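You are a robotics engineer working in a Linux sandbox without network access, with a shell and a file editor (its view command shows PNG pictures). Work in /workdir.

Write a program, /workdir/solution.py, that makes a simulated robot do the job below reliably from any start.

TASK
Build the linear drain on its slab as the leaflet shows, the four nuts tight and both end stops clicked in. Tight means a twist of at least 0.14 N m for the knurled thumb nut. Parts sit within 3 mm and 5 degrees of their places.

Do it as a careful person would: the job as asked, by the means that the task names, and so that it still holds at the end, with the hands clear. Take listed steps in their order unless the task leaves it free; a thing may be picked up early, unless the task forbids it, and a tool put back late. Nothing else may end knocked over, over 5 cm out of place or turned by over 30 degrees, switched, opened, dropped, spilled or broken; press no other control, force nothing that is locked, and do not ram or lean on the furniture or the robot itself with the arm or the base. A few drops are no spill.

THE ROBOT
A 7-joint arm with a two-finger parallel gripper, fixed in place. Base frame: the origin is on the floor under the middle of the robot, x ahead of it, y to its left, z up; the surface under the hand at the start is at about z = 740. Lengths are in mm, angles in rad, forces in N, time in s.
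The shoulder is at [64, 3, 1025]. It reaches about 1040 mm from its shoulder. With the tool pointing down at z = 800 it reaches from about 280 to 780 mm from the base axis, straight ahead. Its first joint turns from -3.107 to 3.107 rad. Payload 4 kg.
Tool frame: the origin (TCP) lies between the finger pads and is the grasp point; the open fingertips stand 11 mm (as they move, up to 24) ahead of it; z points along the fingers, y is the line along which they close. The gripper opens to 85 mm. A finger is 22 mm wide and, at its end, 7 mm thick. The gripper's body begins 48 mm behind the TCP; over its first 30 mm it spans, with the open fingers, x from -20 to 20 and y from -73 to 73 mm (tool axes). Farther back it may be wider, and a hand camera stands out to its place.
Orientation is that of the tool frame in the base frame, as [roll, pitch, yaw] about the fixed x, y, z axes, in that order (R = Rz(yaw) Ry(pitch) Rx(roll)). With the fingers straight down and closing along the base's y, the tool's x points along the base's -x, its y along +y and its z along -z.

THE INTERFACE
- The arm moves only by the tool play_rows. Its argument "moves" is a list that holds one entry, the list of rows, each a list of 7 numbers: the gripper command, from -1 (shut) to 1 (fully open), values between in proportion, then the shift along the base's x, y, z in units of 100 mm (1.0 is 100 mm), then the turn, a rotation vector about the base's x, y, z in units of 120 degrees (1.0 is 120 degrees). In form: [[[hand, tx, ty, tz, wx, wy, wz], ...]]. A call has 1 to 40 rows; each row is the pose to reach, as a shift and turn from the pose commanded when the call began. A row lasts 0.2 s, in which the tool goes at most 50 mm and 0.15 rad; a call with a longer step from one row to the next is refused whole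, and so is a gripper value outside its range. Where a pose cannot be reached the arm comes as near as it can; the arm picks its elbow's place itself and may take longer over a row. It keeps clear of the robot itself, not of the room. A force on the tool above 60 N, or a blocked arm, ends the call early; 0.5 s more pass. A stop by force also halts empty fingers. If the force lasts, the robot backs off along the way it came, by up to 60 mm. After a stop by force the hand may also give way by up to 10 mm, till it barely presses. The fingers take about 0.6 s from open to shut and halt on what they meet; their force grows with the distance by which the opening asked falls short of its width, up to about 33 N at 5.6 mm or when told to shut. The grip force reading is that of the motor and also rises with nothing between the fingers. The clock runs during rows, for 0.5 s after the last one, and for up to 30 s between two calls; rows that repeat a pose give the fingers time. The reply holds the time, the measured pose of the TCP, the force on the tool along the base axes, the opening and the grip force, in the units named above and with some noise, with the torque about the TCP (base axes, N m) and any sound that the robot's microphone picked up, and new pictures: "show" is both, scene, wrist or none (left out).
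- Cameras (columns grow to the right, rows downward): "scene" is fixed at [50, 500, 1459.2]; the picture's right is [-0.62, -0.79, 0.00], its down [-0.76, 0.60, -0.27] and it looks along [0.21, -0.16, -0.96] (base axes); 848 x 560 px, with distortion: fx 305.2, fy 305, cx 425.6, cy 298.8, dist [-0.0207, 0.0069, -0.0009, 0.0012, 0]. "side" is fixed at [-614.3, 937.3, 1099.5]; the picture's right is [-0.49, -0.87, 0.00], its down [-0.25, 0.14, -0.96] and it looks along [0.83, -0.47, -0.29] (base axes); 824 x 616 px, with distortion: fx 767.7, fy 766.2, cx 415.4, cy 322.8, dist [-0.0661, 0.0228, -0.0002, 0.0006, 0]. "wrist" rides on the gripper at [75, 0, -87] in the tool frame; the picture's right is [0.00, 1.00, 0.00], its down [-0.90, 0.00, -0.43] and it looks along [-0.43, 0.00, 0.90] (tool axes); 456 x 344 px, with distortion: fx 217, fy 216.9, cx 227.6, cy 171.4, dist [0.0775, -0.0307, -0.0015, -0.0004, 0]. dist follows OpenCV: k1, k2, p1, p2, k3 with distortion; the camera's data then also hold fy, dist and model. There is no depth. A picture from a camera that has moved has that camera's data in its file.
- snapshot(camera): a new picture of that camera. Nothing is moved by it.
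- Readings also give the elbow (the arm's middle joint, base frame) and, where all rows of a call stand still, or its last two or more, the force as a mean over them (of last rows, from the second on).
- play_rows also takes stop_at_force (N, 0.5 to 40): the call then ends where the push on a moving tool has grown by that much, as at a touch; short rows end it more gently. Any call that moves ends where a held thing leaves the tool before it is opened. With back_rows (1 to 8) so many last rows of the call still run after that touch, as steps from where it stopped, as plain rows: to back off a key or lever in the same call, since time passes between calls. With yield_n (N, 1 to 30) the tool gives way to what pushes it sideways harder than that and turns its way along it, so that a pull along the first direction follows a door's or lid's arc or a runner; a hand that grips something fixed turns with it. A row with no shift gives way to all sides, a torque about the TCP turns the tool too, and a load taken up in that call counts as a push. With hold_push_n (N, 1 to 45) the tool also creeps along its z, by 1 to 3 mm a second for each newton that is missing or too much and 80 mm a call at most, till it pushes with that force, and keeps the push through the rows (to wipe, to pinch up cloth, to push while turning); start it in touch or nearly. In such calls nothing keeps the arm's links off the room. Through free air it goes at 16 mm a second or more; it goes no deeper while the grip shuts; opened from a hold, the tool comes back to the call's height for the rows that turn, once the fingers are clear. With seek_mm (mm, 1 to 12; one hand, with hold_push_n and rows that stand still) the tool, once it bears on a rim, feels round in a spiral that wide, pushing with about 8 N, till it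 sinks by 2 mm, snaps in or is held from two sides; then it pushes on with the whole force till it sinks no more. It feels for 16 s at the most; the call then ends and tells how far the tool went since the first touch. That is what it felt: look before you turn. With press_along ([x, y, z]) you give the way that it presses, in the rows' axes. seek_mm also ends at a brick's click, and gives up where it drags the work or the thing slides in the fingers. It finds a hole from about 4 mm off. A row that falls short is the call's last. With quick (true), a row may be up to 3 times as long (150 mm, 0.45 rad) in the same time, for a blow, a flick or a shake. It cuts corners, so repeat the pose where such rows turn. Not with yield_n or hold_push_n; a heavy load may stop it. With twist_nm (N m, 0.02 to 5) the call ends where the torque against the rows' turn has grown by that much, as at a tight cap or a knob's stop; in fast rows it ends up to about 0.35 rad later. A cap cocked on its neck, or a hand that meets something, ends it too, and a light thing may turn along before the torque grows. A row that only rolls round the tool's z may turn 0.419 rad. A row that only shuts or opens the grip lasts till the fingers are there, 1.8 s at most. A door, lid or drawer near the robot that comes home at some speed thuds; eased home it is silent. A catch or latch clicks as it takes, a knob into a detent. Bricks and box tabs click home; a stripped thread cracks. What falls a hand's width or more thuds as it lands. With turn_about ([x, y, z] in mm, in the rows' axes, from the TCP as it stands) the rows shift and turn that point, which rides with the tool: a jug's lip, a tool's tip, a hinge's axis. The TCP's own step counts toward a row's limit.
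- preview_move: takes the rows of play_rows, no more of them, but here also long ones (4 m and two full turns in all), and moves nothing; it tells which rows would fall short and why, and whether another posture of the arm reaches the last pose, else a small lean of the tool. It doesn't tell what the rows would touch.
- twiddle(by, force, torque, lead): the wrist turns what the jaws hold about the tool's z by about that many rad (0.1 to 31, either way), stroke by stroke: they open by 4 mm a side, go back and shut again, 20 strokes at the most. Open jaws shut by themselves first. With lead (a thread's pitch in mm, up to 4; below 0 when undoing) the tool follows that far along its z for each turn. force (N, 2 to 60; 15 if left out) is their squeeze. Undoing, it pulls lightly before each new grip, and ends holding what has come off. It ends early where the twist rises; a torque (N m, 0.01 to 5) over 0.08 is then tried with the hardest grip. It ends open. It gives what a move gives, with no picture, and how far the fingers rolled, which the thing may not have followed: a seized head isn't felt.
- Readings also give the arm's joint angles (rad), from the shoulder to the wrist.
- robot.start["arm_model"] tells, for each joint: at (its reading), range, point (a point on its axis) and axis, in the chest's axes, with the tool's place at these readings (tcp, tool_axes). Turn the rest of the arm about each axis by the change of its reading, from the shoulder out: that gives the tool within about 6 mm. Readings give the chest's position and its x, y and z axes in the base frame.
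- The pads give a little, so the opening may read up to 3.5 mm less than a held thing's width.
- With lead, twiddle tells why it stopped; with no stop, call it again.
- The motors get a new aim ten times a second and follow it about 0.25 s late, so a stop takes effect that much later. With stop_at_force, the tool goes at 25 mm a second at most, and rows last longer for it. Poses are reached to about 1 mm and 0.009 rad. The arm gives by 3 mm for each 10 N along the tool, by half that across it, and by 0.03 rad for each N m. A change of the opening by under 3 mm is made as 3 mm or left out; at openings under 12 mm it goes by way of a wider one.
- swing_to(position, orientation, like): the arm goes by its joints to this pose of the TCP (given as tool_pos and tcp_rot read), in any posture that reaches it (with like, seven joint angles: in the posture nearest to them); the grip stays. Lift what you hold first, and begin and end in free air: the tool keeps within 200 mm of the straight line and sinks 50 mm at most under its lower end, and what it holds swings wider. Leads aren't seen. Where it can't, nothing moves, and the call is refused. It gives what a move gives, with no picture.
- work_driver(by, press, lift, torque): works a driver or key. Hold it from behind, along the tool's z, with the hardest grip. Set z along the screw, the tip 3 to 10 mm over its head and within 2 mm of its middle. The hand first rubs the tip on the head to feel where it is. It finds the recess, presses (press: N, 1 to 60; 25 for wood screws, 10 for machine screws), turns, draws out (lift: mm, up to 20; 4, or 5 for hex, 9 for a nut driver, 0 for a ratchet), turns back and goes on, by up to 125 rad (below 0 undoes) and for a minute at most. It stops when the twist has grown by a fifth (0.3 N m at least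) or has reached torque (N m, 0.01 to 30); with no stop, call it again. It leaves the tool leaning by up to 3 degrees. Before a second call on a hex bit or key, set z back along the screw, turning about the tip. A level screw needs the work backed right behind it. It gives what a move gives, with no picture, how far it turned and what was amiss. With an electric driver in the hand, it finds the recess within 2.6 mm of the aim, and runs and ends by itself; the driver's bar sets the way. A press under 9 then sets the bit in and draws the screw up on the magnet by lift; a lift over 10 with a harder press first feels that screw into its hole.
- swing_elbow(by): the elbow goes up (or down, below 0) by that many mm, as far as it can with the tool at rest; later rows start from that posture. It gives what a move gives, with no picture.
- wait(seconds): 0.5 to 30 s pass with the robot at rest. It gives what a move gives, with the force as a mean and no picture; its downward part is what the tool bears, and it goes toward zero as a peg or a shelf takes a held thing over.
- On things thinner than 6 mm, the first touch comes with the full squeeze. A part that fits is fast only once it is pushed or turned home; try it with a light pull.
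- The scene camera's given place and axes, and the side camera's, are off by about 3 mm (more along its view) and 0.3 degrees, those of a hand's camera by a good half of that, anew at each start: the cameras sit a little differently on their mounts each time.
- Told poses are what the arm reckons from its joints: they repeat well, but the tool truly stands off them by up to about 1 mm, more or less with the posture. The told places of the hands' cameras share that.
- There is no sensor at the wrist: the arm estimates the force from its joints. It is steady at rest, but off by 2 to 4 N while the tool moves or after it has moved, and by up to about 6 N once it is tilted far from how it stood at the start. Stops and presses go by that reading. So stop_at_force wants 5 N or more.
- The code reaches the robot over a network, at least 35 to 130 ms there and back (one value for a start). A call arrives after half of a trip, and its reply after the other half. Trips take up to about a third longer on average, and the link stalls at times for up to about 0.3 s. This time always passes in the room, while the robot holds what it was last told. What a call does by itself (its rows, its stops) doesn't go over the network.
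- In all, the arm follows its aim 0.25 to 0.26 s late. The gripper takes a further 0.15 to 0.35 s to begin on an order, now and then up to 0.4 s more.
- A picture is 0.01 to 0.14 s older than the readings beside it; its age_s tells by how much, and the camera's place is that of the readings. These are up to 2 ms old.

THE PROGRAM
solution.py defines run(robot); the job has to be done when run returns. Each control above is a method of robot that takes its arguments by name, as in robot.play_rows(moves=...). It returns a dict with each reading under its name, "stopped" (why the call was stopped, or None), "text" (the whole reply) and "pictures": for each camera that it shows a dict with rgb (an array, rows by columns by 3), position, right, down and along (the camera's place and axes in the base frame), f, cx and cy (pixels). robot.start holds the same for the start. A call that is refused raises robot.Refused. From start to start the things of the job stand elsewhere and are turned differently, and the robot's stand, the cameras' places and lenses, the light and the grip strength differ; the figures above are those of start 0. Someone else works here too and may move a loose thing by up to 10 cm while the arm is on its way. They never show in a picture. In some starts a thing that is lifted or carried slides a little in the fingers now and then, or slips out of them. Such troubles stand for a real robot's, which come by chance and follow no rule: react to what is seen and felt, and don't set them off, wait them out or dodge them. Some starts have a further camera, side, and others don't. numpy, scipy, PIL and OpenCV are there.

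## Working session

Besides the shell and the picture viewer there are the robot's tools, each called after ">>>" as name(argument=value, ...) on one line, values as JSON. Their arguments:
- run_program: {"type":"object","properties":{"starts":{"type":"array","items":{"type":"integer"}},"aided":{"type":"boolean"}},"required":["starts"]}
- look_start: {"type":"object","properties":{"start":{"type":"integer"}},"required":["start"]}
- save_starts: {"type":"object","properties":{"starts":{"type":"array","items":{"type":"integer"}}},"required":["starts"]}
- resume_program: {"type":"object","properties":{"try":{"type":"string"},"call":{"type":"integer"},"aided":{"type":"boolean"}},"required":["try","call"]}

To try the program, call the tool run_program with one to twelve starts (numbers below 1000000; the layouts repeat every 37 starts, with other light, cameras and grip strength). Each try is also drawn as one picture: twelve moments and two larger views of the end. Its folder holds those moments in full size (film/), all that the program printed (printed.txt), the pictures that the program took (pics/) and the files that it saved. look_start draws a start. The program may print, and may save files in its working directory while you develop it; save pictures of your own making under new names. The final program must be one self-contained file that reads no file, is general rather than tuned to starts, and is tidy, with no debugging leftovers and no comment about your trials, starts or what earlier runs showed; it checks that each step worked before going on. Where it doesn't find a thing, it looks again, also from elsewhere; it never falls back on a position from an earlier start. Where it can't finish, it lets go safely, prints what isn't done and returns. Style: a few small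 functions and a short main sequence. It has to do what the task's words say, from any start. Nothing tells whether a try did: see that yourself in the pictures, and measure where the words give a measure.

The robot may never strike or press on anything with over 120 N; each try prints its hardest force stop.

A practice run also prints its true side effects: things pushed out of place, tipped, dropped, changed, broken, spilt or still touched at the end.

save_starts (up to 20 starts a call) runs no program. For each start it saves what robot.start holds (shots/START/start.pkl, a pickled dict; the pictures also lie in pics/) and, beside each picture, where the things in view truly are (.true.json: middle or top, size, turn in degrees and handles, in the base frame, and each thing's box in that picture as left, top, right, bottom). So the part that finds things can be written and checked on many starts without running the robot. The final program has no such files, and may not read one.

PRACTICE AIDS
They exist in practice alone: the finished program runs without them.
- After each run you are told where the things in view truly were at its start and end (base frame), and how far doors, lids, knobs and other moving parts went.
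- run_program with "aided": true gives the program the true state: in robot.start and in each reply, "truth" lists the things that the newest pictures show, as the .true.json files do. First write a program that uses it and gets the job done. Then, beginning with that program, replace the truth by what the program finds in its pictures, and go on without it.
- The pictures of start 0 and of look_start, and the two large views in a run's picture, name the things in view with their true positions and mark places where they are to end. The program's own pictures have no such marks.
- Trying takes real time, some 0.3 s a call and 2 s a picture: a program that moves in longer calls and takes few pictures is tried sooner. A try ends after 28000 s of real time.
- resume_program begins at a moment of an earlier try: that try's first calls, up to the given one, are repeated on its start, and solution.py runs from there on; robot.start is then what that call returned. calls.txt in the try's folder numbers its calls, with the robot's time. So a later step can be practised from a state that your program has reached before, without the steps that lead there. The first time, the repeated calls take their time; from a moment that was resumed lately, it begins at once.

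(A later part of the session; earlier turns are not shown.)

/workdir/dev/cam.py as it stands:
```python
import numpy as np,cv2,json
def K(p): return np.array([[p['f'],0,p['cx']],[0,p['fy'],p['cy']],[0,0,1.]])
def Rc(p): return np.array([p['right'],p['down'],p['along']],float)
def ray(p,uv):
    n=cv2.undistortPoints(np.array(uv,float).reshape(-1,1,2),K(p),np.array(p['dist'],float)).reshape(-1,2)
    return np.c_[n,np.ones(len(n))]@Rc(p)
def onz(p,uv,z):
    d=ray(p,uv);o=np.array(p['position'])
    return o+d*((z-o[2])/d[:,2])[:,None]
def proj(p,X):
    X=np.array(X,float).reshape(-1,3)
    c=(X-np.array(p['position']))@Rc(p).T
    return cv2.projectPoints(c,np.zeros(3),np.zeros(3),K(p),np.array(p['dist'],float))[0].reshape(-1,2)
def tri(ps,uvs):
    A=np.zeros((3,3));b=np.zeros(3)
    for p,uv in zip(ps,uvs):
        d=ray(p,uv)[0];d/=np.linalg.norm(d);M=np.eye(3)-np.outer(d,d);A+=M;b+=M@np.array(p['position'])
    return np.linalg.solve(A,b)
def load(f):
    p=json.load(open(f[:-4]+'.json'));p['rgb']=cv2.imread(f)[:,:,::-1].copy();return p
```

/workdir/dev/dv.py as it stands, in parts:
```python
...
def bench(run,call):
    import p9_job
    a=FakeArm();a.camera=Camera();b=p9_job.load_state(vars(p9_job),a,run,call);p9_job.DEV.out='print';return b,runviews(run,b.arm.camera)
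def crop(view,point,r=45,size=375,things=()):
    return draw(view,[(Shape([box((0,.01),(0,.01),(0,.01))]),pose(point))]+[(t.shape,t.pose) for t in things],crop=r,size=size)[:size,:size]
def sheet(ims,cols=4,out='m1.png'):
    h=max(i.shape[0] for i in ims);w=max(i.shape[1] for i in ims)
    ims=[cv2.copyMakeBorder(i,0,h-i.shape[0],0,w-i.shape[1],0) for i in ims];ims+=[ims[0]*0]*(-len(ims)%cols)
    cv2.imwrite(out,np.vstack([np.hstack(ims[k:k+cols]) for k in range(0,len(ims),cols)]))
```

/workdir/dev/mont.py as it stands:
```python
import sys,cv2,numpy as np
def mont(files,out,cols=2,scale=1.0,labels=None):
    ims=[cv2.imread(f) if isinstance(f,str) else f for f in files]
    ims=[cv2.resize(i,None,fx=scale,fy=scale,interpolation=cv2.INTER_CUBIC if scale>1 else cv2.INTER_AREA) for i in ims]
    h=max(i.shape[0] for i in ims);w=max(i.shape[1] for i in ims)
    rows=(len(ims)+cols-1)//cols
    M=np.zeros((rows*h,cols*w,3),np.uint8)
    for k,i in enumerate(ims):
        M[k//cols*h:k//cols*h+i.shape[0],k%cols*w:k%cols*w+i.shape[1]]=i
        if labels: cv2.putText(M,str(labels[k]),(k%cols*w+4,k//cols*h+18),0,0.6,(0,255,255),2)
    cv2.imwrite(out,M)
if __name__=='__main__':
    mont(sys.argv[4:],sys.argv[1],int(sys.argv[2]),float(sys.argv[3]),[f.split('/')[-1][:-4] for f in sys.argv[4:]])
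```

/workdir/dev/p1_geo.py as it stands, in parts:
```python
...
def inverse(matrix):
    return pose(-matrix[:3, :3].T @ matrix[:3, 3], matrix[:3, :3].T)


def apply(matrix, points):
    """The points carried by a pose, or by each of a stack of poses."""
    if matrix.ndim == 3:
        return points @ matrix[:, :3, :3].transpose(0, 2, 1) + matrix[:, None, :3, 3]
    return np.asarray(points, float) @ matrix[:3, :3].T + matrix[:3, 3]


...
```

```bash
cd /workdir/dev; cat p4_find.py p5_arm.py
```

```text
from p3_view import *


# ---------------------------------------------------------------- finding things

TABLE = 740
COLOURS = {'slab': 'pale', 'board': 'wood', 'sleeve': 'blue', 'sieve': 'green', 'bridge': 'orange', 'strip': 'stone',
           'channel': 'steel', 'carrier': 'steel', 'trap': 'white', 'seal': 'black', 'end stop': 'grey', 'nut': 'glossy'}
ROUND = ('seal', 'sleeve', 'nut', 'trap', 'sieve')
LEAST_SCORE = {'slab': 0.85, 'channel': 0.7, 'carrier': 0.72, 'nut': 0.55}
LARGE = ('slab', 'board', 'channel', 'carrier')


class Thing:
    def __init__(self, kind, place, score=1.0):
        self.kind, self.shape, self.pose, self.score = kind, SHAPES[kind], place, score

    def __repr__(self): return f'<{self.kind} {self.place.round(1)} z{self.pose[:3, 2].round(2)} x{heading(self.pose[:3, 0]):.1f} s{self.score:.2f}>'  # DEV
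    @property
    def place(self):
        return self.pose[:3, 3]

    def overlaps(self, other):
        return bool(np.all(np.abs(apply(inverse(self.pose), other.place)) < self.shape.half + 0.7 * other.shape.half.min()))


def rest_turns(kind):
    """The ways in which a thing of this kind may be lying about."""
    if kind in ROUND:
        tilts = {'sleeve': (0, 30, 65, 90), 'seal': (0, 20, 80, 180), 'nut': (0, 25, 70, 90, 110, 180)}
        return [turn(Z, yaw) @ turn(Y, tilt) for tilt in tilts.get(kind, (0, 22, 48, 72, 95, 135, 180))
                for yaw in np.linspace(0, 360, 1 + int(17.5 * np.sin(np.radians(tilt)) ** 0.5), endpoint=False)]
    faces = {'bridge': (np.eye(3), turn(Y, 180), turn(Y, 90), turn(Y, -90), turn(Z, 180) @ turn(X, 90), turn(X, 90)),
             'end stop': (np.eye(3), turn(Y, 90), turn(X, 90)), 'strip': (np.eye(3), turn(X, 90))}
    return [turn(Z, yaw) @ face for face in faces.get(kind, [np.eye(3)]) for yaw in range(0, 180, 10 if kind in LARGE else 15)]


def resting(shape, axes, spots, ground):
    """Poses of a shape that is turned by axes and let down on the ground at each spot."""
    poses = np.tile(pose(axes=axes), (len(spots), 1, 1))
    poses[:, :2, 3] = spots
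    body = np.r_[shape.points[::3], shape.corners[::1 + len(shape.corners) // 40]] @ axes.T * (0.8, 0.8, 1)
    poses[:, 2, 3] = (ground(poses[:, None, :3, 3] + body) - body[:, 2]).max(1)
    return poses


def levelled(kind, place):
    """The pose set level if it is nearly so, or else None."""
    axes = place[:3, :3]
    for normal in [axes[:, 2], unit(Z - axes[:, 2] * axes[2, 2])] if kind in ROUND else axes.T:
        if abs(normal[2]) > np.cos(np.radians(13)):
            return nudged(place, np.r_[0, 0, 0, swing(normal * np.sign(normal[2]), Z)])
    return None


def grid(step, count):
    line = step * np.arange(-count, count + 1)
    return np.stack(np.meshgrid(line, line), -1).reshape(-1, 2)


def silhouette(view, thing):
    mask = np.zeros(view.free.shape, np.uint8)
    for quad in view.project(apply(thing.pose, thing.shape.quads)).clip(-3000, 3000):
        cv2.fillConvexPoly(mask, quad.round().astype(np.int32), 1)
    return mask


class Search:
    """Looks for things of one kind on some bases, leaving out what known things explain in the views."""

    def __init__(self, views, kind, ground, bases=(), known=()):
        self.views, self.kind, self.shape, self.ground, self.known = views, kind, SHAPES[kind], ground, list(bases)
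        tints = [COLOURS[kind], 'brass' if kind == 'nut' else COLOURS[kind]]
        self.maps = [np.dstack([*map(view.tint, tints), view.free]).astype(np.float32) for view in views]
        for thing in known:
            self.explain(thing)

    def explain(self, thing):
        self.known.append(thing)
        for view, layers in zip(self.views, self.maps):
            layers[silhouette(view, thing) > 0] *= (0, 0, 0.3)

    def colour_map(self, middle, reach, ceiling):
        """Seen from above, how the colour of this kind stands out around a place."""
        size = np.sort(self.shape.half)[1]
        step = max(3.5, size / 5)
        count = int((reach + 3 * size) / step)
        spots = (middle[:2] + grid(step, count)).reshape(2 * count + 1, -1, 2)
        points = np.dstack([spots, self.ground(spots) + min(self.shape.half[2], 12) + 4])
        total = sum(sample(layers, view.project(points)) for view, layers in zip(self.views, self.maps))
        allowed = (self.ground(spots, self.ground.inset) > -5) & (self.ground(spots) < ceiling)
        share = total[..., 0] / (total[..., 2] + 0.3)
        strength = (ndimage.gaussian_filter(share * allowed, 0.65 * size / step)
                    - 0.8 * ndimage.gaussian_filter(share * (0.4 + 0.6 * allowed), 1.5 * size / step))
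        inside = allowed & (np.linalg.norm(spots - middle[:2], axis=2) < reach)
        return points[inside], strength[inside]

    def rate(self, poses):
        """How well colours and edges agree with each of some poses that lie close together."""
        sums, middle = np.zeros((5, len(poses))), poses[len(poses) // 2]
        for view, layers in self.near:
            eye = apply(inverse(middle), view.eye)
            first = self.shape.depth(eye, self.shape.probes)
            inside = np.isfinite(first)
            probes = eye + (self.shape.probes - eye) * np.where(inside, first, 1)[:, None]
            seen = sample(layers, view.project(apply(poses, probes)))
            own = np.where(probes[:, 2] < -4.1, seen[..., 1], seen[..., 0])
            sums[0] += own @ inside
            sums[1] += seen[..., 2] @ inside + 0.6 * seen[..., 0] @ ~inside
            index, _ = self.shape.edges(eye)
            index = index[::1 + len(index) // 70]
            pixels = view.project(apply(poses, self.shape.points[index]))
            u, v = (view.project(apply(poses, self.shape.points[index] + self.shape.stretches[index])) - pixels).T
            length, grain = np.hypot(u, v) + 1e-6, sample(view.grain, pixels).T
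            sums[2] += ((grain[0] * (v * v - u * u) - grain[1] * 2 * u * v) / length).sum(0) / length.sum(0)
            sums[3] += (sample(view.free, pixels).T * length).sum(0) / length.sum(0)
        return sums[0] / (sums[1] + 15) + sums[2] / (sums[3] + 0.2)

    def sharpen(self, place, step):
        """The best rated pose on ever finer grids of shifts and turns about the vertical."""
        for step in step / 2.5 ** np.arange(1, 4 if self.kind in LARGE else 2):
            turns = [turn(Z, k * np.degrees(step / self.shape.radius)) @ place[:3, :3] for k in (-1, 0, 1)]
            poses = np.concatenate([resting(self.shape, axes, place[:2, 3] + grid(step, 2), self.ground) for axes in turns])
            place = poses[self.rate(poses).argmax()]
        return place

    def focus(self, spot):
        """Picks the views that show a spot best."""
        around = spot + np.c_[grid(self.shape.radius / 2, 2), np.zeros(25)]
        worth = [view.sees(around).mean() ** 2 / np.linalg.norm(view.eye - spot) for view in self.views]
        self.near = [(self.views[k], self.maps[k]) for k in np.argsort(worth)[::-1][:4] if worth[k] > 0]
        return bool(self.near)

    def trial(self, place, slack, reaches=(4, 2), axes=np.eye(3)):
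        """Fits a rough pose to the edges and scores it."""
        for reach in reaches:
            place, borne, _ = fit([view for view, _ in self.near], self.shape, place, slack, reach, self.known, axes)
        return Thing(self.kind, place, (borne * max(self.rate(place[None])[0], 0)) ** 0.5)

    def settle(self, place):
        """The thing near a rough pose. It is taken to rest level unless it fits clearly better leaning."""
        lean = 3 if self.kind in LARGE else 9
        free = self.trial(place, (3, 3, 2.5, lean, lean, 8))
        sunk = resting(self.shape, free.pose[:3, :3], free.pose[None, :2, 3], self.ground)[0, 2, 3] - free.place[2]
        for level in (levelled(self.kind, place), levelled(self.kind, free.pose)):
            if level is not None:
                rest = resting(self.shape, level[:3, :3], level[None, :2, 3], self.ground)[0]
                down = abs(rest[2, 3] - level[2, 3]) < 6 and self.kind != 'channel'
                flat = self.trial(rest if down else level, (3, 3, 0.15 if down else 2, 0, 0, 8))
                if flat.score > free.score - (0.09 + 0.03 * np.clip(sunk - 1, 0, 5) if down else 0.04):
                    return flat
        return free

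    def around(self, spot):
        """The best fitting thing near a spot."""
        if not self.focus(np.r_[spot[:2], self.ground(spot[None])[0] + 10]):
            return Thing(self.kind, pose(), 0)
        step, rough = self.shape.radius / 8, []
        for axes in rest_turns(self.kind):
            poses = resting(self.shape, axes, spot[:2] + grid(step, 7 if self.kind in LARGE else 4), self.ground)
            rates = self.rate(poses)
            rough.append((rates.max(), poses[rates.argmax()]))
        rough.sort(key=lambda entry: -entry[0])
        return max((self.settle(self.sharpen(place, step)) for _, place in rough[:5]), key=lambda thing: thing.score)

    def find(self, count, middle, reach, ceiling=np.inf):
        """Up to count things within reach of a place, sought where their colour stands out most."""
        found, doubtful, tried = [], [], []
        least = LEAST_SCORE.get(self.kind, 0.64)
        while len(found) < count and len(tried) < 8 + count:
            spots, strength = self.colour_map(middle, reach, ceiling)
            for spot in tried:
                strength[np.linalg.norm(spots - spot, axis=1) < 0.7 * self.shape.radius] = 0
            if strength.max(initial=0) < 0.04:
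                break
            thing = self.around(spots[strength.argmax()])
            note('found', self.kind, spots[strength.argmax()], round(strength.max(), 2), thing)  # DEV
            if thing.score > max(least + 0.12, 0.76):
                found.append(thing)
                self.explain(thing)
            else:
                tried.append(spots[strength.argmax()])
                doubtful.append(thing)
        for thing in sorted(doubtful, key=lambda other: -other.score):
            if len(found) < count and thing.score > least and not any(thing.overlaps(other) for other in found):
                found.append(thing)
        return found
from p4_find import *


# ---------------------------------------------------------------- the arm and the room around it

SHOULDER = np.array([60, 0, 1025.0])
UPPER_ARM, FOREARM, WRIST = 421, 314, 309.5
LENS, SIGHT = np.array([75, 0, -87.0]), unit(np.array([-0.22, 0, 0.97]))
OPEN = 85


class Mishap(Exception):
    """A step went wrong, and may be tried again after a new look."""


def pointing_down(yaw, tilt=0):
    """Tool axes with x toward yaw, and the fingers tilted that way."""
    return turn(Z, yaw) @ turn(X, 180) @ turn(Y, tilt)


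def lean_and_spin(tool):
    """How the tool leans from pointing down, and how it is spun from facing away from the robot."""
    lean = swing(-Z, tool[:3, 2])
    return lean, wrapped(heading(Rotation.from_rotvec(-lean).apply(tool[:3, 0])) - heading(tool[:3, 3] - SHOULDER))


def strain(tool):
    """How awkward a tool pose is for the arm with its elbow up; infinite where it can't be had."""
    reach = tool[:3, 3] - WRIST * tool[:3, 2] - SHOULDER
    stretch, way, left = np.linalg.norm(reach), unit(reach), unit(np.cross(Z, reach))
    if not 255 < stretch < 733:
        return np.inf
    along = (stretch ** 2 + UPPER_ARM ** 2 - FOREARM ** 2) / (2 * stretch)
    forearm = unit(reach - along * way - np.sqrt(UPPER_ARM ** 2 - along ** 2) * np.cross(way, left))
    hinge, bend = unit(np.cross(forearm, tool[:3, 2])), angle(forearm, tool[:3, 2])
    twist = abs(signed_angle(left, hinge, forearm))
    roll = max(abs(signed_angle(-hinge, tool[:3, 1], tool[:3, 2])), abs(lean_and_spin(tool)[1]))
    if bend > 110 or twist > 115 or roll > 152:
        return np.inf
    excess = np.array([300 - stretch, stretch - 685, 22 - bend, bend - 95, twist - 70, roll - 105])
    return excess.clip(0) @ (1 / 45, 1 / 30, 1 / 15, 1 / 15, 1 / 40, 1 / 40) + roll / 600


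def way_between(start, goal):
    """Poses from start to goal that never spin the tool through the stop of the wrist."""
    (lean, spin), (last_lean, last_spin) = lean_and_spin(start), lean_and_spin(goal)
    shift = goal[:3, 3] - start[:3, 3]
    count = 1 + int(max(np.linalg.norm(shift) / 35, (np.degrees(np.linalg.norm(last_lean - lean)) + abs(last_spin - spin)) / 7))
    poses = []
    for share in np.linspace(0, 1, count + 1):
        place = start[:3, 3] + share * shift
        upright = pointing_down(heading(place - SHOULDER) + spin + share * (last_spin - spin))
        poses.append(pose(place, Rotation.from_rotvec(lean + share * (last_lean - lean)).as_matrix() @ upright))
    return poses


def skin(blocks, spacing):
    """Points all over the surface of some blocks."""
    points = []
    for block in blocks:
        lines = [np.linspace(a, b, 2 + int(abs(b - a) / spacing)) for a, b in block]
        mesh = np.stack(np.meshgrid(*lines, indexing='ij'), -1)
        shell = np.ones(mesh.shape[:3], bool)
        shell[1:-1, 1:-1, 1:-1] = False
        points.append(mesh[shell])
    return np.concatenate(points)


@lru_cache(None)
def hand_points(width, opening, margin):
    """Points on the fingers as they close from opening to width, with a margin around them, and on the rest."""
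    tip, outer = fingertip(width), opening / 2 + margin
    fingers = [((-x, x), (a * width / 2, a * (outer + thick)), (tip - back, tip - front)) for a in SIDES
               for x, thick, back, front in ((8, 7, 2, 0), (11 + margin, 7, 5, 2), (11 + margin, 10, 9, 5),
                                             (11 + margin, 13.5, 40, 9))]
    return skin(fingers, 2.5), skin(finger_blocks(opening)[6:] + BODY_BLOCKS, 11)


class Ground:
    """For each millimetre of the bench, the height of what stands there and how far inside the clear top it is."""

    def __init__(self, middle, heights=None, inset=np.zeros((1500, 1500), np.float32)):
        self.middle, self.inset = middle[:2].round(), inset
        self.heights = np.full(inset.shape, middle[2], np.float32) if heights is None else heights

    def cells(self, points):
        return (np.asarray(points)[..., :2] - self.middle + 750.5).astype(np.int32).clip(0, 1499)

    def __call__(self, points, heights=None):
        cells = self.cells(points)
        return (self.heights if heights is None else heights)[cells[..., 1], cells[..., 0]]

    def under(self, things):
        """This ground with some things on it."""
        quads = [quad for thing in things for quad in apply(thing.pose, thing.shape.quads)]
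        heights = np.zeros_like(self.heights)
        for quad in sorted(quads, key=lambda corners: corners[:, 2].max()):
            cv2.fillConvexPoly(heights, self.cells(quad), float(quad[:, 2].max()))
        return Ground(self.middle, np.maximum(heights, self.heights), self.inset)

    @cached_property
    def widened(self):
        return cv2.dilate(self.heights, cv2.getStructuringElement(cv2.MORPH_ELLIPSE, (15, 15)))

    def clearance(self, tool, fine, coarse):
        """The least height over the ground of points on the tool, the coarse ones with a margin."""
        fine, coarse = apply(tool, fine), apply(tool, coarse)
        return min((fine[:, 2] - self(fine)).min(), (coarse[:, 2] - self(coarse, self.widened)).min() - 4)


class Arm:
    """Moves the tool. aim follows the commanded pose, about which the readings scatter."""

    def __init__(self, robot):
        self.robot, self.camera, self.opening, self.heard = robot, Camera(), OPEN, ''
        self.read(robot.start)

    def read(self, reply, aim=None):
        self.reply, self.width, self.force = reply, reply['width'], np.array(reply['wrist_force'])
        self.heard += str(reply.get('heard', ''))
        self.pose = pose(reply['tool_pos'], Rotation.from_euler('xyz', reply['tcp_rot']).as_matrix())
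        self.arrived = aim is not None and not reply['stopped'] and np.all(
            np.abs(difference(aim, self.pose)) < (3, 3, 3, 0.03, 0.03, 0.03))
        self.readings = min(self.readings + 1, 5) if self.arrived else 1
        self.aim = nudged(aim, difference(self.pose, aim) / self.readings) if self.arrived else self.pose
        return self.arrived

    def call(self, name, aim=None, **options):
        reply = getattr(self.robot, name)(**options)
        note_reply(name, reply, options)  # DEV
        if aim is not None and not reply['stopped'] and 'hold_push_n' not in options and np.abs(aim[:3, 3] - reply['tool_pos']).max() > 3: note('short', aim[:3, 3] - reply['tool_pos'])  # DEV
        return self.read(reply, aim)

    def follow(self, poses, **options):
        """Plays one row for each pose, and tells whether the tool got to the last."""
        for first in range(0, len(poses), 40):
            rows = [np.r_[2 * self.opening / OPEN - 1, difference(goal, self.aim) / np.repeat([100, np.radians(120)], 3)]
                    for goal in poses[first:first + 40]]
            if not self.call('play_rows', poses[first + len(rows) - 1], moves=[np.array(rows).tolist()], **options):
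                return False
        return True

    def line(self, start, goal, step=35):
        change = difference(goal, start)
        count = 1 + int(max(np.linalg.norm(change[:3]) / step, np.linalg.norm(change[3:]) / 0.13))
        return [nudged(start, change * k / count) for k in range(1, count + 1)]

    def move(self, goal, step=35, **options):
        return self.follow(self.line(self.aim, goal, step) + [goal], **options)

    def stay(self, rows, **options):
        return self.follow([self.aim] * rows, **options)

    def grip(self, opening):
        self.opening = float(np.clip(opening, 0, OPEN))
        self.stay(3)

    def swing_to(self, goal):
        """Goes by the joints, into the posture with the elbow up."""
        like = [np.radians(heading(goal[:3, 3] - SHOULDER)), 0.5, 0, 1.5, 0, 1.1, np.radians(lean_and_spin(goal)[1])]
        turns = Rotation.from_matrix(goal[:3, :3]).as_euler('xyz')
        try:
            return self.call('swing_to', goal, position=goal[:3, 3].tolist(), orientation=turns.tolist(), like=like)
        except self.robot.Refused:
            return False

    def travel(self, goal, ground, load=np.zeros((0, 3))):
        """Goes up, across and down to the goal, so that the hand and its load stay over everything."""
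        fine, coarse = hand_points(round(self.width), round(max(self.width, self.opening)), 0)
        points, way = np.r_[fine[::7], coarse, load], way_between(self.aim, goal)
        level = max(step[2, 3] + 6 - ground.clearance(step, points[:1], points) for step in way)
        way = way_between(*(shifted(end, Z * max(0, level - end[2, 3])) for end in (self.aim, goal)))
        corners = [self.aim, way[0], *way, way[-1], goal, goal]
        return self.follow([step for a, b in zip(corners, corners[1:]) for step in self.line(a, b, 45)])

    def look(self):
        self.stay(1, show='wrist')
        return View(self.reply['pictures']['wrist'], self.pose, self.width, self.camera)


def vantage(target, distance, yaw, tilt):
    """The tool pose whose camera has the target well in sight at a distance."""
    axes = pointing_down(yaw, tilt)
    return pose(target - axes @ (LENS + distance * SIGHT), axes)
```

```bash
cd /workdir/dev; cat p6_bench.py; cat dv.py devlog.py t22.py t23.py; cat lg.sh ev.sh
```

```text
from p5_arm import *


# ---------------------------------------------------------------- knowing the bench

KIT = {'channel': 1, 'carrier': 1, 'sleeve': 4, 'sieve': 1, 'bridge': 2, 'strip': 3, 'trap': 1, 'seal': 1,
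       'end stop': 2, 'nut': 4}


def calibrate(arm, slab):
    """Turns the hand over the slab to learn the camera's errors and the slab's true place."""
    bearing, views = heading(slab.place - SHOULDER), []
    yaw = bearing - 90 + wrapped(heading(slab.pose[:3, 0]) - bearing + 90, 180)
    slab.pose = pose(np.r_[slab.place[:2], TABLE + 20], turn(Z, yaw))
    for spin, tilt, height in ((0, 22, 150), (-70, -15, 120), (-130, 0, 110), (0, 0, 90), (70, -15, 120), (130, 0, 110)):
        axes = pointing_down(bearing + spin, tilt)
        if arm.follow(way_between(arm.aim, pose(slab.place - height * axes[:, 2], axes))):
            views.append(arm.look())
    for reach in (8, 4, 2):
        slab.pose = fit(views, slab.shape, slab.pose, (9, 9, 0.7, 0.1, 0.1, 3), reach, calibrate=True)[0]
    spots = apply(slab.pose, np.c_[grid(12, 7) * (1.9, 1), np.zeros(225)])
    arm.camera.grey = np.median(np.concatenate([sample(view.rgb, view.project(spots[view.sees(spots)])) for view in views]), 0)
    note('slab', slab, difference(arm.camera.error, np.eye(4)) * [1, 1, 1, 1e3, 1e3, 1e3], arm.camera.grey)  # DEV
    return views


def find_slab(arm):
    """Looks round from high up. Returns the slab and the views of it."""
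    for bearing, radius in ((60, 560), (85, 560), (30, 560), (0, 520), (120, 520), (-45, 520), (-90, 520)):
        target = np.r_[SHOULDER[:2], TABLE] + turn(Z, bearing) @ X * radius
        goal, raised = vantage(target, 450, bearing, 14), shifted(arm.aim, Z * 80)
        if arm.swing_to(goal) or arm.follow(way_between(arm.aim, raised) + way_between(raised, goal)):
            views = [arm.look()]
            for slab in Search(views, 'slab', Ground(target)).find(1, target, 450):
                return slab, views + calibrate(arm, slab)
    raise Mishap('the slab is nowhere to be seen')


def chart(views, slab, boards):
    """The bare bench, and the same with slopes rising wherever something other than its top shows behind or beside."""
    bare = Ground(slab.place - 20 * Z).under([slab, *boards])
    spots = bare.middle + grid(5, 150).reshape(301, 301, 2)[:300, :300] + 2
    points = np.dstack([spots, np.full((300, 300), TABLE)])
    total = sum(sample(np.dstack([view.tint('brown'), view.free]), view.project(points)) for view in views)
    top = np.where(bare(spots) > TABLE + 5, 1, total[..., 0] / (total[..., 1] + 0.1))
    patches = ndimage.label(ndimage.gaussian_filter(top, 4) > 0.4)[0]
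    clear = ndimage.distance_transform_edt(ndimage.distance_transform_edt(patches != patches[150, 150]) < 12) > 11
    inset = 5 * (ndimage.distance_transform_edt(clear) - ndimage.distance_transform_edt(~clear))
    slopes = (-1.75 * inset).clip(0, 280) * (apply(inverse(slab.pose), points)[..., 1] > -100)
    bare.inset, slopes = (cv2.resize(image.astype(np.float32), (1500, 1500)) for image in (inset, slopes))
    fittings = [Thing('pegs' if apply(inverse(slab.pose), board.place)[0] > 0 else 'rails', board.pose) for board in boards]
    return bare, Ground(slab.place, bare.heights + slopes, bare.inset).under(fittings)


class Bench:
    """Where the slab, the boards, the loose parts and the built parts are."""

    def __init__(self, arm):
        self.arm, self.loose, self.built, self.load = arm, [], [], None
        self.mishaps, self.luck = 0, np.random.default_rng(1)
        self.slab, views = find_slab(arm)
        table = Ground(self.slab.place - 20 * Z)
        self.room = table.under([self.slab])
        views = views[:1] + [self.view_of(apply(self.slab.pose, (300 * side, -30, 0)), 400) for side in SIDES]
        self.boards = Search(views, 'board', table, known=[self.slab]).find(2, self.slab.place, 550)
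        for board in self.boards:
            away = heading(self.slab.pose[:3, 1])
            board.pose = pose(np.r_[board.place[:2], self.slab.place[2] - 14], turn(Z, away + wrapped(heading(board.pose[:3, 0]) - away, 180)))
        self.bare, self.room = chart(views, self.slab, self.boards)
        self.seek(views, ('channel', 'carrier'), TABLE + 15)
        for board in self.boards:
            if not any(np.linalg.norm(thing.place - board.place) < 170 for thing in self.loose):
                close = self.sweep(board)
                self.bare, self.room = chart(views + close, self.slab, self.boards)
                self.seek(close, KIT, TABLE + 15)

    def whim(self):
        """A chance cost that grows with the mishaps in a row, so that a new try goes another way."""
        return self.luck.uniform(0, 0.6 * self.mishaps)

    def ground(self, *without):
        return self.room.under(thing for thing in self.loose + self.built if thing not in without)

    def view_of(self, target, distance, *more):
        """A picture of a spot from about straight above, or from as near to that as the arm gets."""
        bearing, ground, goals = heading(target - SHOULDER), self.ground().under(more), []
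        for spin, tilt in product((0, -40, 40, -80, 80), (13, 0, -12, 25, 37)):
            goal = vantage(target, distance, bearing + spin, tilt)
            crowding = max(0, 15 - ground.clearance(goal, *hand_points(OPEN, OPEN, 0)))
            goals.append((min(strain(goal), 99) + abs(tilt - 13) / 30 + abs(spin) / 200 + crowding / 20, shifted(goal, Z * crowding)))
        self.arm.opening = OPEN
        self.arm.travel(min(goals, key=lambda entry: entry[0])[1], ground)
        return self.arm.look()

    def sweep(self, base):
        """Pictures from all over a board or the slab."""
        centre = apply(inverse(self.slab.pose), base.place) + np.r_[self.luck.uniform(-12, 12, 2), 0]
        return [self.view_of(apply(self.slab.pose, centre + (x, y, 0)), 250)
                for x, y in ((-80, 90), (-80, -10), (-80, -120), (80, -120), (80, -10), (80, 90))]

    def search(self, views, kind, without=None):
        bases = [self.slab, *self.boards, *(thing for thing in self.built if thing.kind in LARGE)]
        known = [thing for thing in self.loose + self.built if thing is not without and thing not in bases]
        return Search(views, kind, self.bare.under(bases[1 + len(self.boards):]), bases, known)

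    def missing(self, kind):
        return KIT[kind] - sum(thing.kind == kind for thing in self.loose + self.built)

    def seek(self, views, kinds, ceiling=np.inf, middle=None, reach=650):
        """Adds to the loose parts those of some kinds that are missing and show in the views."""
        for kind in filter(self.missing, kinds):
            self.loose += self.search(views, kind).find(self.missing(kind), self.slab.place if middle is None else middle, reach, ceiling)

    def refit(self, thing, views):
        """Fits a loose part to new views; forgets it if it is no longer there."""
        search = self.search(views, thing.kind, thing)
        again = search.settle(thing.pose) if search.focus(thing.place) else Thing(thing.kind, thing.pose, 0)
        note('refit', again, difference(again.pose, thing.pose) * [1, 1, 1, 57, 57, 57])  # DEV
        thing.pose, thing.score = again.pose, again.score
        there = thing.score > min(LEAST_SCORE.get(thing.kind, 1) - 0.05, 0.6)
        if not there:
            self.loose.remove(thing)
        return there

    def look_at(self, part):
        """Looks closely at a loose part and its neighbours, and seeks anew those that are not where they were."""
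        view = self.view_of(part.place, max(170, 1.9 * part.shape.radius))
        near = [thing for thing in self.loose if thing is part or np.linalg.norm(thing.place - part.place) < 90 + thing.shape.radius
                and view.sees(apply(thing.pose, thing.shape.corners)).mean() > 0.95]
        gone = [thing.kind for thing in near if not self.refit(thing, [view])]
        self.seek([view], dict.fromkeys(gone), middle=part.place, reach=200)
        return view

    def look_round(self, kind):
        """Seeks a lost part around the hand."""
        hand = np.r_[self.arm.aim[:2, 3], TABLE + 12]
        self.seek([self.view_of(hand + 50 * side * self.slab.pose[:3, 0], 260) for side in SIDES], [kind], middle=hand, reach=260)

    def find(self, kind):
        """The loose parts of a kind; if none is known, they are sought all over the bench."""
        for base in (*self.boards, self.slab):
            if not any(thing.kind == kind for thing in self.loose):
                self.seek(self.sweep(base), [kind], np.inf if base is self.slab else TABLE + 15)
        return [thing for thing in self.loose if thing.kind == kind]
# dev helpers for the tidy library
import sys,glob,json,re,time
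from p3_view import *
from cam import load
from mont import mont
np.set_printoptions(precision=2,suppress=True,linewidth=200)
CAM=pose((75,0,-87),np.array([[0,1,0],[-.902,0,-.4318],[-.4318,0,.902]]).T)
def loadview(f,camera,width=85):
    p=load(f);C=pose(p['position'],Rotation.from_matrix(np.array([p['right'],p['down'],p['along']]).T).as_matrix())
    return View(p,C@inverse(CAM),width,camera)
def draw(view,things,k=2,crop=None,size=None):
    U=[]
    for shape,place in things:
        i,o=shape.edges(apply(inverse(place),view.eye));u=view.project(apply(place,shape.points[i]));U.append(u[sample(view.free,u)>.5])
    lo=np.zeros(2,int);im=view.rgb.clip(0,255).astype(np.uint8)[:,:,::-1]
    if crop is not None:
        c=view.project(things[0][1][:3,3]);r=int(crop*217/np.linalg.norm(things[0][1][:3,3]-view.eye));lo=(c-r).astype(int)
        im=cv2.getRectSubPix(im,(2*r+1,2*r+1),tuple(map(float,lo+r)));k=size/(2*r+1)
    im=cv2.resize(im,None,fx=k,fy=k,interpolation=cv2.INTER_CUBIC)
    for u in U:
        for a in u: cv2.circle(im,tuple(((a-lo+.5)*k).astype(int)),1 if k>2.5 else 0,(0,0,255),-1)
    return im
def show(T): 
    return f"{T[:3,3]} z{T[:3,2]} yaw{heading(T[:3,0]):.2f}"
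NAMES={'outlet seal':'seal','height sleeve':'sleeve','drain channel':'channel','support bridge':'bridge','odour trap':'trap','hair sieve':'sieve','tile carrier':'carrier','stone strip':'strip','knurled thumb nut':'nut','end stop':'end stop'}
def truth(d):
    T=json.load(open(d+'/truth.json'));return T['things'] if isinstance(T,dict) else T
import pickle
def state(run,call=None):
    from p4_find import Thing
    f=sorted(glob.glob(f'/workdir/runs/{run}/state*.pkl'));f=f[-1] if call is None else f'/workdir/runs/{run}/state{call:04d}.pkl'
    S=pickle.load(open(f,'rb'));cam=Camera();cam.error=S['err'];cam.grey=S['grey']
    for k in('slab','boards','loose','built'): S[k]=[Thing(*x) for x in S[k]]
    S['slab']=S['slab'][0];S['cam']=cam;return S
def runviews(run,cam):
    """call number (log numbering) -> View"""
    L=[l for l in open(f'/workdir/runs/{run}/log.txt') if l.startswith(' #') and "'show'" in l]
    F=[f for f in sorted(glob.glob(f'/workdir/runs/{run}/pics/*_wrist.png'))]
    F=F[len(F)-len(L):]
    class Lazy(dict):
        def __getitem__(s,k):
            v=dict.__getitem__(s,k)
            if isinstance(v,tuple): v=loadview(v[0],cam,v[1]);s[k]=v
            return v
    return Lazy({int(l.split()[0][1:]):(f,float(re.search(r' w ([\d.]+)',l).group(1))) for l,f in zip(L,F)})
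class FakeArm: pass
def bench(run,call):
    import p9_job
    a=FakeArm();a.camera=Camera();b=p9_job.load_state(vars(p9_job),a,run,call);p9_job.DEV.out='print';return b,runviews(run,b.arm.camera)
def crop(view,point,r=45,size=375,things=()):
    return draw(view,[(Shape([box((0,.01),(0,.01),(0,.01))]),pose(point))]+[(t.shape,t.pose) for t in things],crop=r,size=size)[:size,:size]
def sheet(ims,cols=4,out='m1.png'):
    h=max(i.shape[0] for i in ims);w=max(i.shape[1] for i in ims)
    ims=[cv2.copyMakeBorder(i,0,h-i.shape[0],0,w-i.shape[1],0) for i in ims];ims+=[ims[0]*0]*(-len(ims)%cols)
    cv2.imwrite(out,np.vstack([np.hstack(ims[k:k+cols]) for k in range(0,len(ims),cols)]))
import numpy as np,os,time,pickle,re
import cv2; cv2.setNumThreads(1)
try:
    from threadpoolctl import threadpool_limits; threadpool_limits(1)
except Exception: pass
np.set_printoptions(precision=2,suppress=True,linewidth=250)
class DEV:
    out=None;calls=0
def note(*a):
    t=' '.join(f'{x:.2f}' if isinstance(x,(float,np.floating)) else str(x) for x in a)
    t=re.sub(r' +',' ',t).replace('[ ','[').replace(' ]',']')
    if DEV.out=='print': print(t)
    elif DEV.out is None:
        with open('log.txt','a') as f: print(t,file=f)
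def note_reply(name,r,options):
    DEV.calls+=1
    rest=[l for l in r['text'].split('\n') if not l.startswith(('chest','elbow','joint','time','tool_pos','tcp_rot','wrist_','width','gripper_f')) and l.strip()]
    note(f'  #{DEV.calls}',name,{k:v for k,v in options.items() if k not in('moves','position','orientation','like')} or '',f"t{r['time']}",np.array(r['tool_pos']),'F',np.array(r['wrist_force']),'w',r['width'],'g',r['gripper_force'],'q',np.round(r['joint angles'],1),re.sub(r'; the commanded pose.*?got','',' | '.join(rest))[:400],'STOP' if r['stopped'] else '')
def keep(name,x):
    pickle.dump(x,open(name+'.pkl','wb'))
def save_state(b,first=False):
    if not os.path.exists('grounds.npz'): np.savez_compressed('grounds.npz',bare=b.bare.heights.astype(np.float32),room=b.room.heights.astype(np.float32),inset=b.bare.inset.astype(np.float16))
    t=lambda L:[(x.kind,x.pose,x.score) for x in L]
    keep(f'state{DEV.calls:04d}',dict(slab=t([b.slab]),boards=t(b.boards),loose=t(b.loose),built=t(b.built),err=b.arm.camera.error,grey=b.arm.camera.grey,middle=b.bare.middle,aim=b.arm.aim,opening=b.arm.opening))
    note('STATE',DEV.calls,'built',len(b.built),'loose',len(b.loose),f'cpu {time.process_time():.0f}')
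def load_state(G,arm,folder,call):
    S=pickle.load(open(f'/workdir/runs/{folder}/state{call:04d}.pkl','rb'));N=np.load(f'/workdir/runs/{folder}/grounds.npz')
    b=G['Bench'].__new__(G['Bench']);t=lambda L:[G['Thing'](*x) for x in L]
    b.arm=arm;b.slab=t(S['slab'])[0];b.boards=t(S['boards']);b.loose=t(S['loose']);b.built=t(S['built']);b.mishaps=0;b.load=None;b.luck=np.random.default_rng(1)
    inset=N['inset'].astype(np.float32);b.bare=G['Ground'](S['middle'],N['bare'],inset);b.room=G['Ground'](S['middle'],N['room'],inset)
    arm.camera.error=S['err'];arm.camera.grey=S['grey'];arm.opening=S['opening'];DEV.calls=call
    return b
def dev_bench(G,arm,work):
    """On a resumed try, loads the state named in /workdir/dev/resume.txt."""
    if arm.robot.start['time']<1:
        import json; json.dump(arm.robot.start.get('truth'),open('truth.json','w'));return None
    folder,call=open('/workdir/dev/resume.txt').read().split();b=load_state(G,arm,folder,int(call));del work[:len(b.built)];return b
# offline: kinematic play of the whole job from the surveyed states
from dv import *
from p9_job import *
import sys
for d in sorted(sum((glob.glob(f'/workdir/runs/{a}*') for a in sys.argv[1:]),[])):
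    run=d.split('/')[-1];first=sorted(glob.glob(d+'/state*.pkl'))
    if not first: continue
    b,V=bench(run,int(first[0][-8:-4]));cs=[c for c in V if c<=int(first[0][-8:-4])]
    b.bare,b.room=chart([V[c] for c in cs[:1]+cs[7:]],b.slab,b.boards);out=[];t0=time.time()
    for kind,step in STEPS.items():
        for spot in step.spots:
            seat=seat_of(b,kind,spot)
            for k in range(5):
                things=[t for t in b.loose if t.kind==kind]
                if not things: out.append(f'NO {kind}');break
                t=min(things,key=lambda o:tilt_of(kind,o.pose)/30-o.place[2]/20)
                if kind in REVERSIBLE and t.pose[2,2]<0: t.pose=t.pose@pose(axes=turn(X,180))
                g=building_grasp(b,t,seat)
                if g:
                    b.loose.remove(t)
                    if g.cost>1.4: out.append(f'{kind}:b{g.cost:.1f}')
                    break
                g=turning_grasp(b,t)
                if not g: out.append(f'STUCK {t}');b.loose.remove(t);break
                out.append(f'{kind}:{tilt_of(kind,t.pose):.0f}>{tilt_of(kind,g.goal):.0f}({g.cost:.1f}@{apply(inverse(b.slab.pose),g.goal[:3,3])[:2].round().astype(int)})');t.pose=g.goal
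            else: out.append('LOOP')
            b.built.append(Thing(kind,seat))
    print(run[-3:].strip('t'),f'{time.time()-t0:.0f}s',' '.join(out).replace('[ ','[').replace('  ',' '),flush=True)
# offline: survey again from the saved pictures
from dv import *
from p9_job import *
import sys,p4_find
for d in sorted(sum((glob.glob(f'/workdir/runs/{a}*') for a in sys.argv[1:]),[])):
    run=d.split('/')[-1];first=sorted(glob.glob(d+'/state*.pkl'))
    if not first: continue
    b,V=bench(run,int(first[0][-8:-4]));cs=[c for c in V if c<=int(first[0][-8:-4])];t0=time.time()
    log=[];p4_find.note=lambda *a:log.append(a)
    b.bare,b.room=chart([V[c] for c in cs[:1]+cs[7:]],b.slab,b.boards);b.loose=[t for t in b.loose if t.kind in LARGE]
    b.seek([V[c] for c in cs[-6:]],KIT,TABLE+15)
    false={}
    for a in log:
        if not any(np.linalg.norm(a[4].place-t.place)<12 and t.kind==a[1] for t in b.loose): false.setdefault(a[1],[]).append(a[4].score)
    print(run[-3:].strip('t'),f'{time.time()-t0:.0f}s missing',{k:b.missing(k) for k in KIT if b.missing(k)},'low',[f'{t.kind} {t.score:.2f} {tilt_of(t.kind,t.pose):.0f}' for t in b.loose if t.score<.76],'false',{k:f'{len(v)}x{max(v):.2f}' for k,v in false.items()},flush=True)
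#!/bin/bash
# compact log: lg.sh folder from to [all]
awk -v a=$2 -v b=$3 '{ if (match($0,/^ #[0-9]+/)) n=substr($0,3,RLENGTH-2)+0; if (n>=a && n<=b) print }' /workdir/runs/$1/log.txt | sed -E 's/play_rows //; s/ q \[[^]]*\]//; s/mean force: \[[^]]*\]//; s/([0-9]\.[0-9])0 /\1 /g' | { if [ -z "$4" ]; then grep -v "'show': 'wrist'"; else cat; fi; } | cut -c1-${W:-330}
ev () 
{ 
    awk -v a=$2 -v b=$3 '{ if (match($0,/^ #[0-9]+/)) n=substr($0,3,RLENGTH-2)+0; else if (n>=a && n<=b) print n, $0 }' /workdir/runs/$1/log.txt | cut -c1-${W:-210}
}
ev "$@"
```

```bash
cd /workdir/dev; ls /workdir/runs | tail -15; W=200 bash ev.sh 019_start69 0 40 | grep -v found | head -30; ls /workdir/runs/019_start69
```

```text
018_start59
018_start60
018_start61
019_start62
019_start63
019_start64
019_start65
019_start66
019_start67
019_start68
019_start69
019_start70
019_start71
019_start72
019_start73
14 slab <slab [254.8 451.5 760.1] z[-0. -0. 1.] x-44.8 s1.05> [0.23 0.46 -2.55 0.24 3.82 -3.12] [181.41 170.11 165.54]
31 STATE 31 built 0 loose 20 cpu 67
33 refit <seal [270.1 173.8 758.5] z[-0.36 -0.05 0.93] x-132.3 s0.71> [-0.52 0.13 -0.23 -0.36 -0.62 -0.04]
33 turning <seal [270.1 173.8 758.5] z[-0.36 -0.05 0.93] x-132.3 s0.71> 1.22 56.20 70 tool [0.14 -0.99 -0. -0.26 -0.04 -0.97] <seal [317.4 342.8 771.3] z[-0. 0. 1.] x-112.1 s1.00> [-0.52 -0.3 -0.8]
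35 refit <seal [269.9 173.9 759.1] z[-0.36 -0.05 0.93] x-135.6 s0.68> [-0.18 0.14 0.57 1.27 0.62 -2.85]
35 refit <seal [270.3 174. 759.3] z[-0.36 -0.05 0.93] x-135.1 s0.72> [0.31 0.03 0.2 -0.1 -0.18 0.42]
38 MISHAP the seal is not in the fingers
calls.txt
film
film.png
grounds.npz
log.txt
pics
printed.txt
solution.py
state0031.pkl
truth.json
```

```bash
cd /workdir/dev; cat > t24.py <<'E'
from dv import *
from p9_job import *
b,V=bench('019_start69',31)
t=[x for x in b.loose if x.kind=='seal'][0]
cs=sorted(V);print(cs[:25])
print([ (x.kind,apply(inverse(b.slab.pose),x.place).round()) for x in b.loose if np.linalg.norm(x.place-t.place)<90])
print('seal',apply(inverse(b.slab.pose),t.place),[apply(inverse(b.slab.pose),x.place) for x in b.boards])
ims=[crop(V[c],t.place,70,500,[t]) for c in cs if 31<c<46][:4]
sheet(ims,2)
E
python3 t24.py; ./lg.sh 019_start69 33 41
```

```text
[2, 4, 6, 8, 10, 12, 14, 17, 19, 21, 23, 25, 27, 29, 31, 33, 35, 42, 44, 51, 53, 60, 62, 69, 71]
[('seal', array([ 207., -186.,   -1.])), ('nut', array([ 230., -117.,    6.]))]
seal [ 207.07 -185.89   -1.03] [array([311.5 , -19.53, -13.92]), array([-311.66,    3.96,  -14.06])]
refit <seal [270.1 173.8 758.5] z[-0.36 -0.05 0.93] x-132.3 s0.71> [-0.52 0.13 -0.23 -0.36 -0.62 -0.04]
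turning <seal [270.1 173.8 758.5] z[-0.36 -0.05 0.93] x-132.3 s0.71> 1.22 56.2 70 tool [0.14 -0.99 -0. -0.26 -0.04 -0.97] <seal [317.4 342.8 771.3] z[-0. 0. 1.] x-112.1 s1.00> [-0.52 -0.3 -0.8]
 #34 t127.2 [270.3 173.2 804.7] F [-1.1 -1.2 0.3] w 85.1 g 0.2  
refit <seal [269.9 173.9 759.1] z[-0.36 -0.05 0.93] x-135.6 s0.68> [-0.18 0.14 0.57 1.27 0.62 -2.85]
refit <seal [270.3 174. 759.3] z[-0.36 -0.05 0.93] x-135.1 s0.72> [0.31 0.03 0.2 -0.1 -0.18 0.42]
 #36 t129.8 [270.5 173.3 806.1] F [-1.1 -2.3 0.8] w 70.0 g 0.1  
 #37 {'stop_at_force': 8} t132.1 [270.4 173.9 775.8] F [-1.1 -2.1 0.9] w 70.0 g 0.0 
 #38 t134.3 [269.7 173.8 777.4] F [-2. -1.3 6.2] w 31.9 g 19.7  
MISHAP the seal is not in the fingers
 #39 t136.3 [269.8 173.7 777.5] F [-0.9 -0.9 0.9] w 70.0 g 0.1  
 #40 t137.9 [270.4 174.5 806.3] F [-1.2 -1.5 0.8] w 70.0 g 0.0 
 #41 t141.1 [254.9 161. 843.6] F [-1. -3. -0.6] w 85.1 g 0.1  
```

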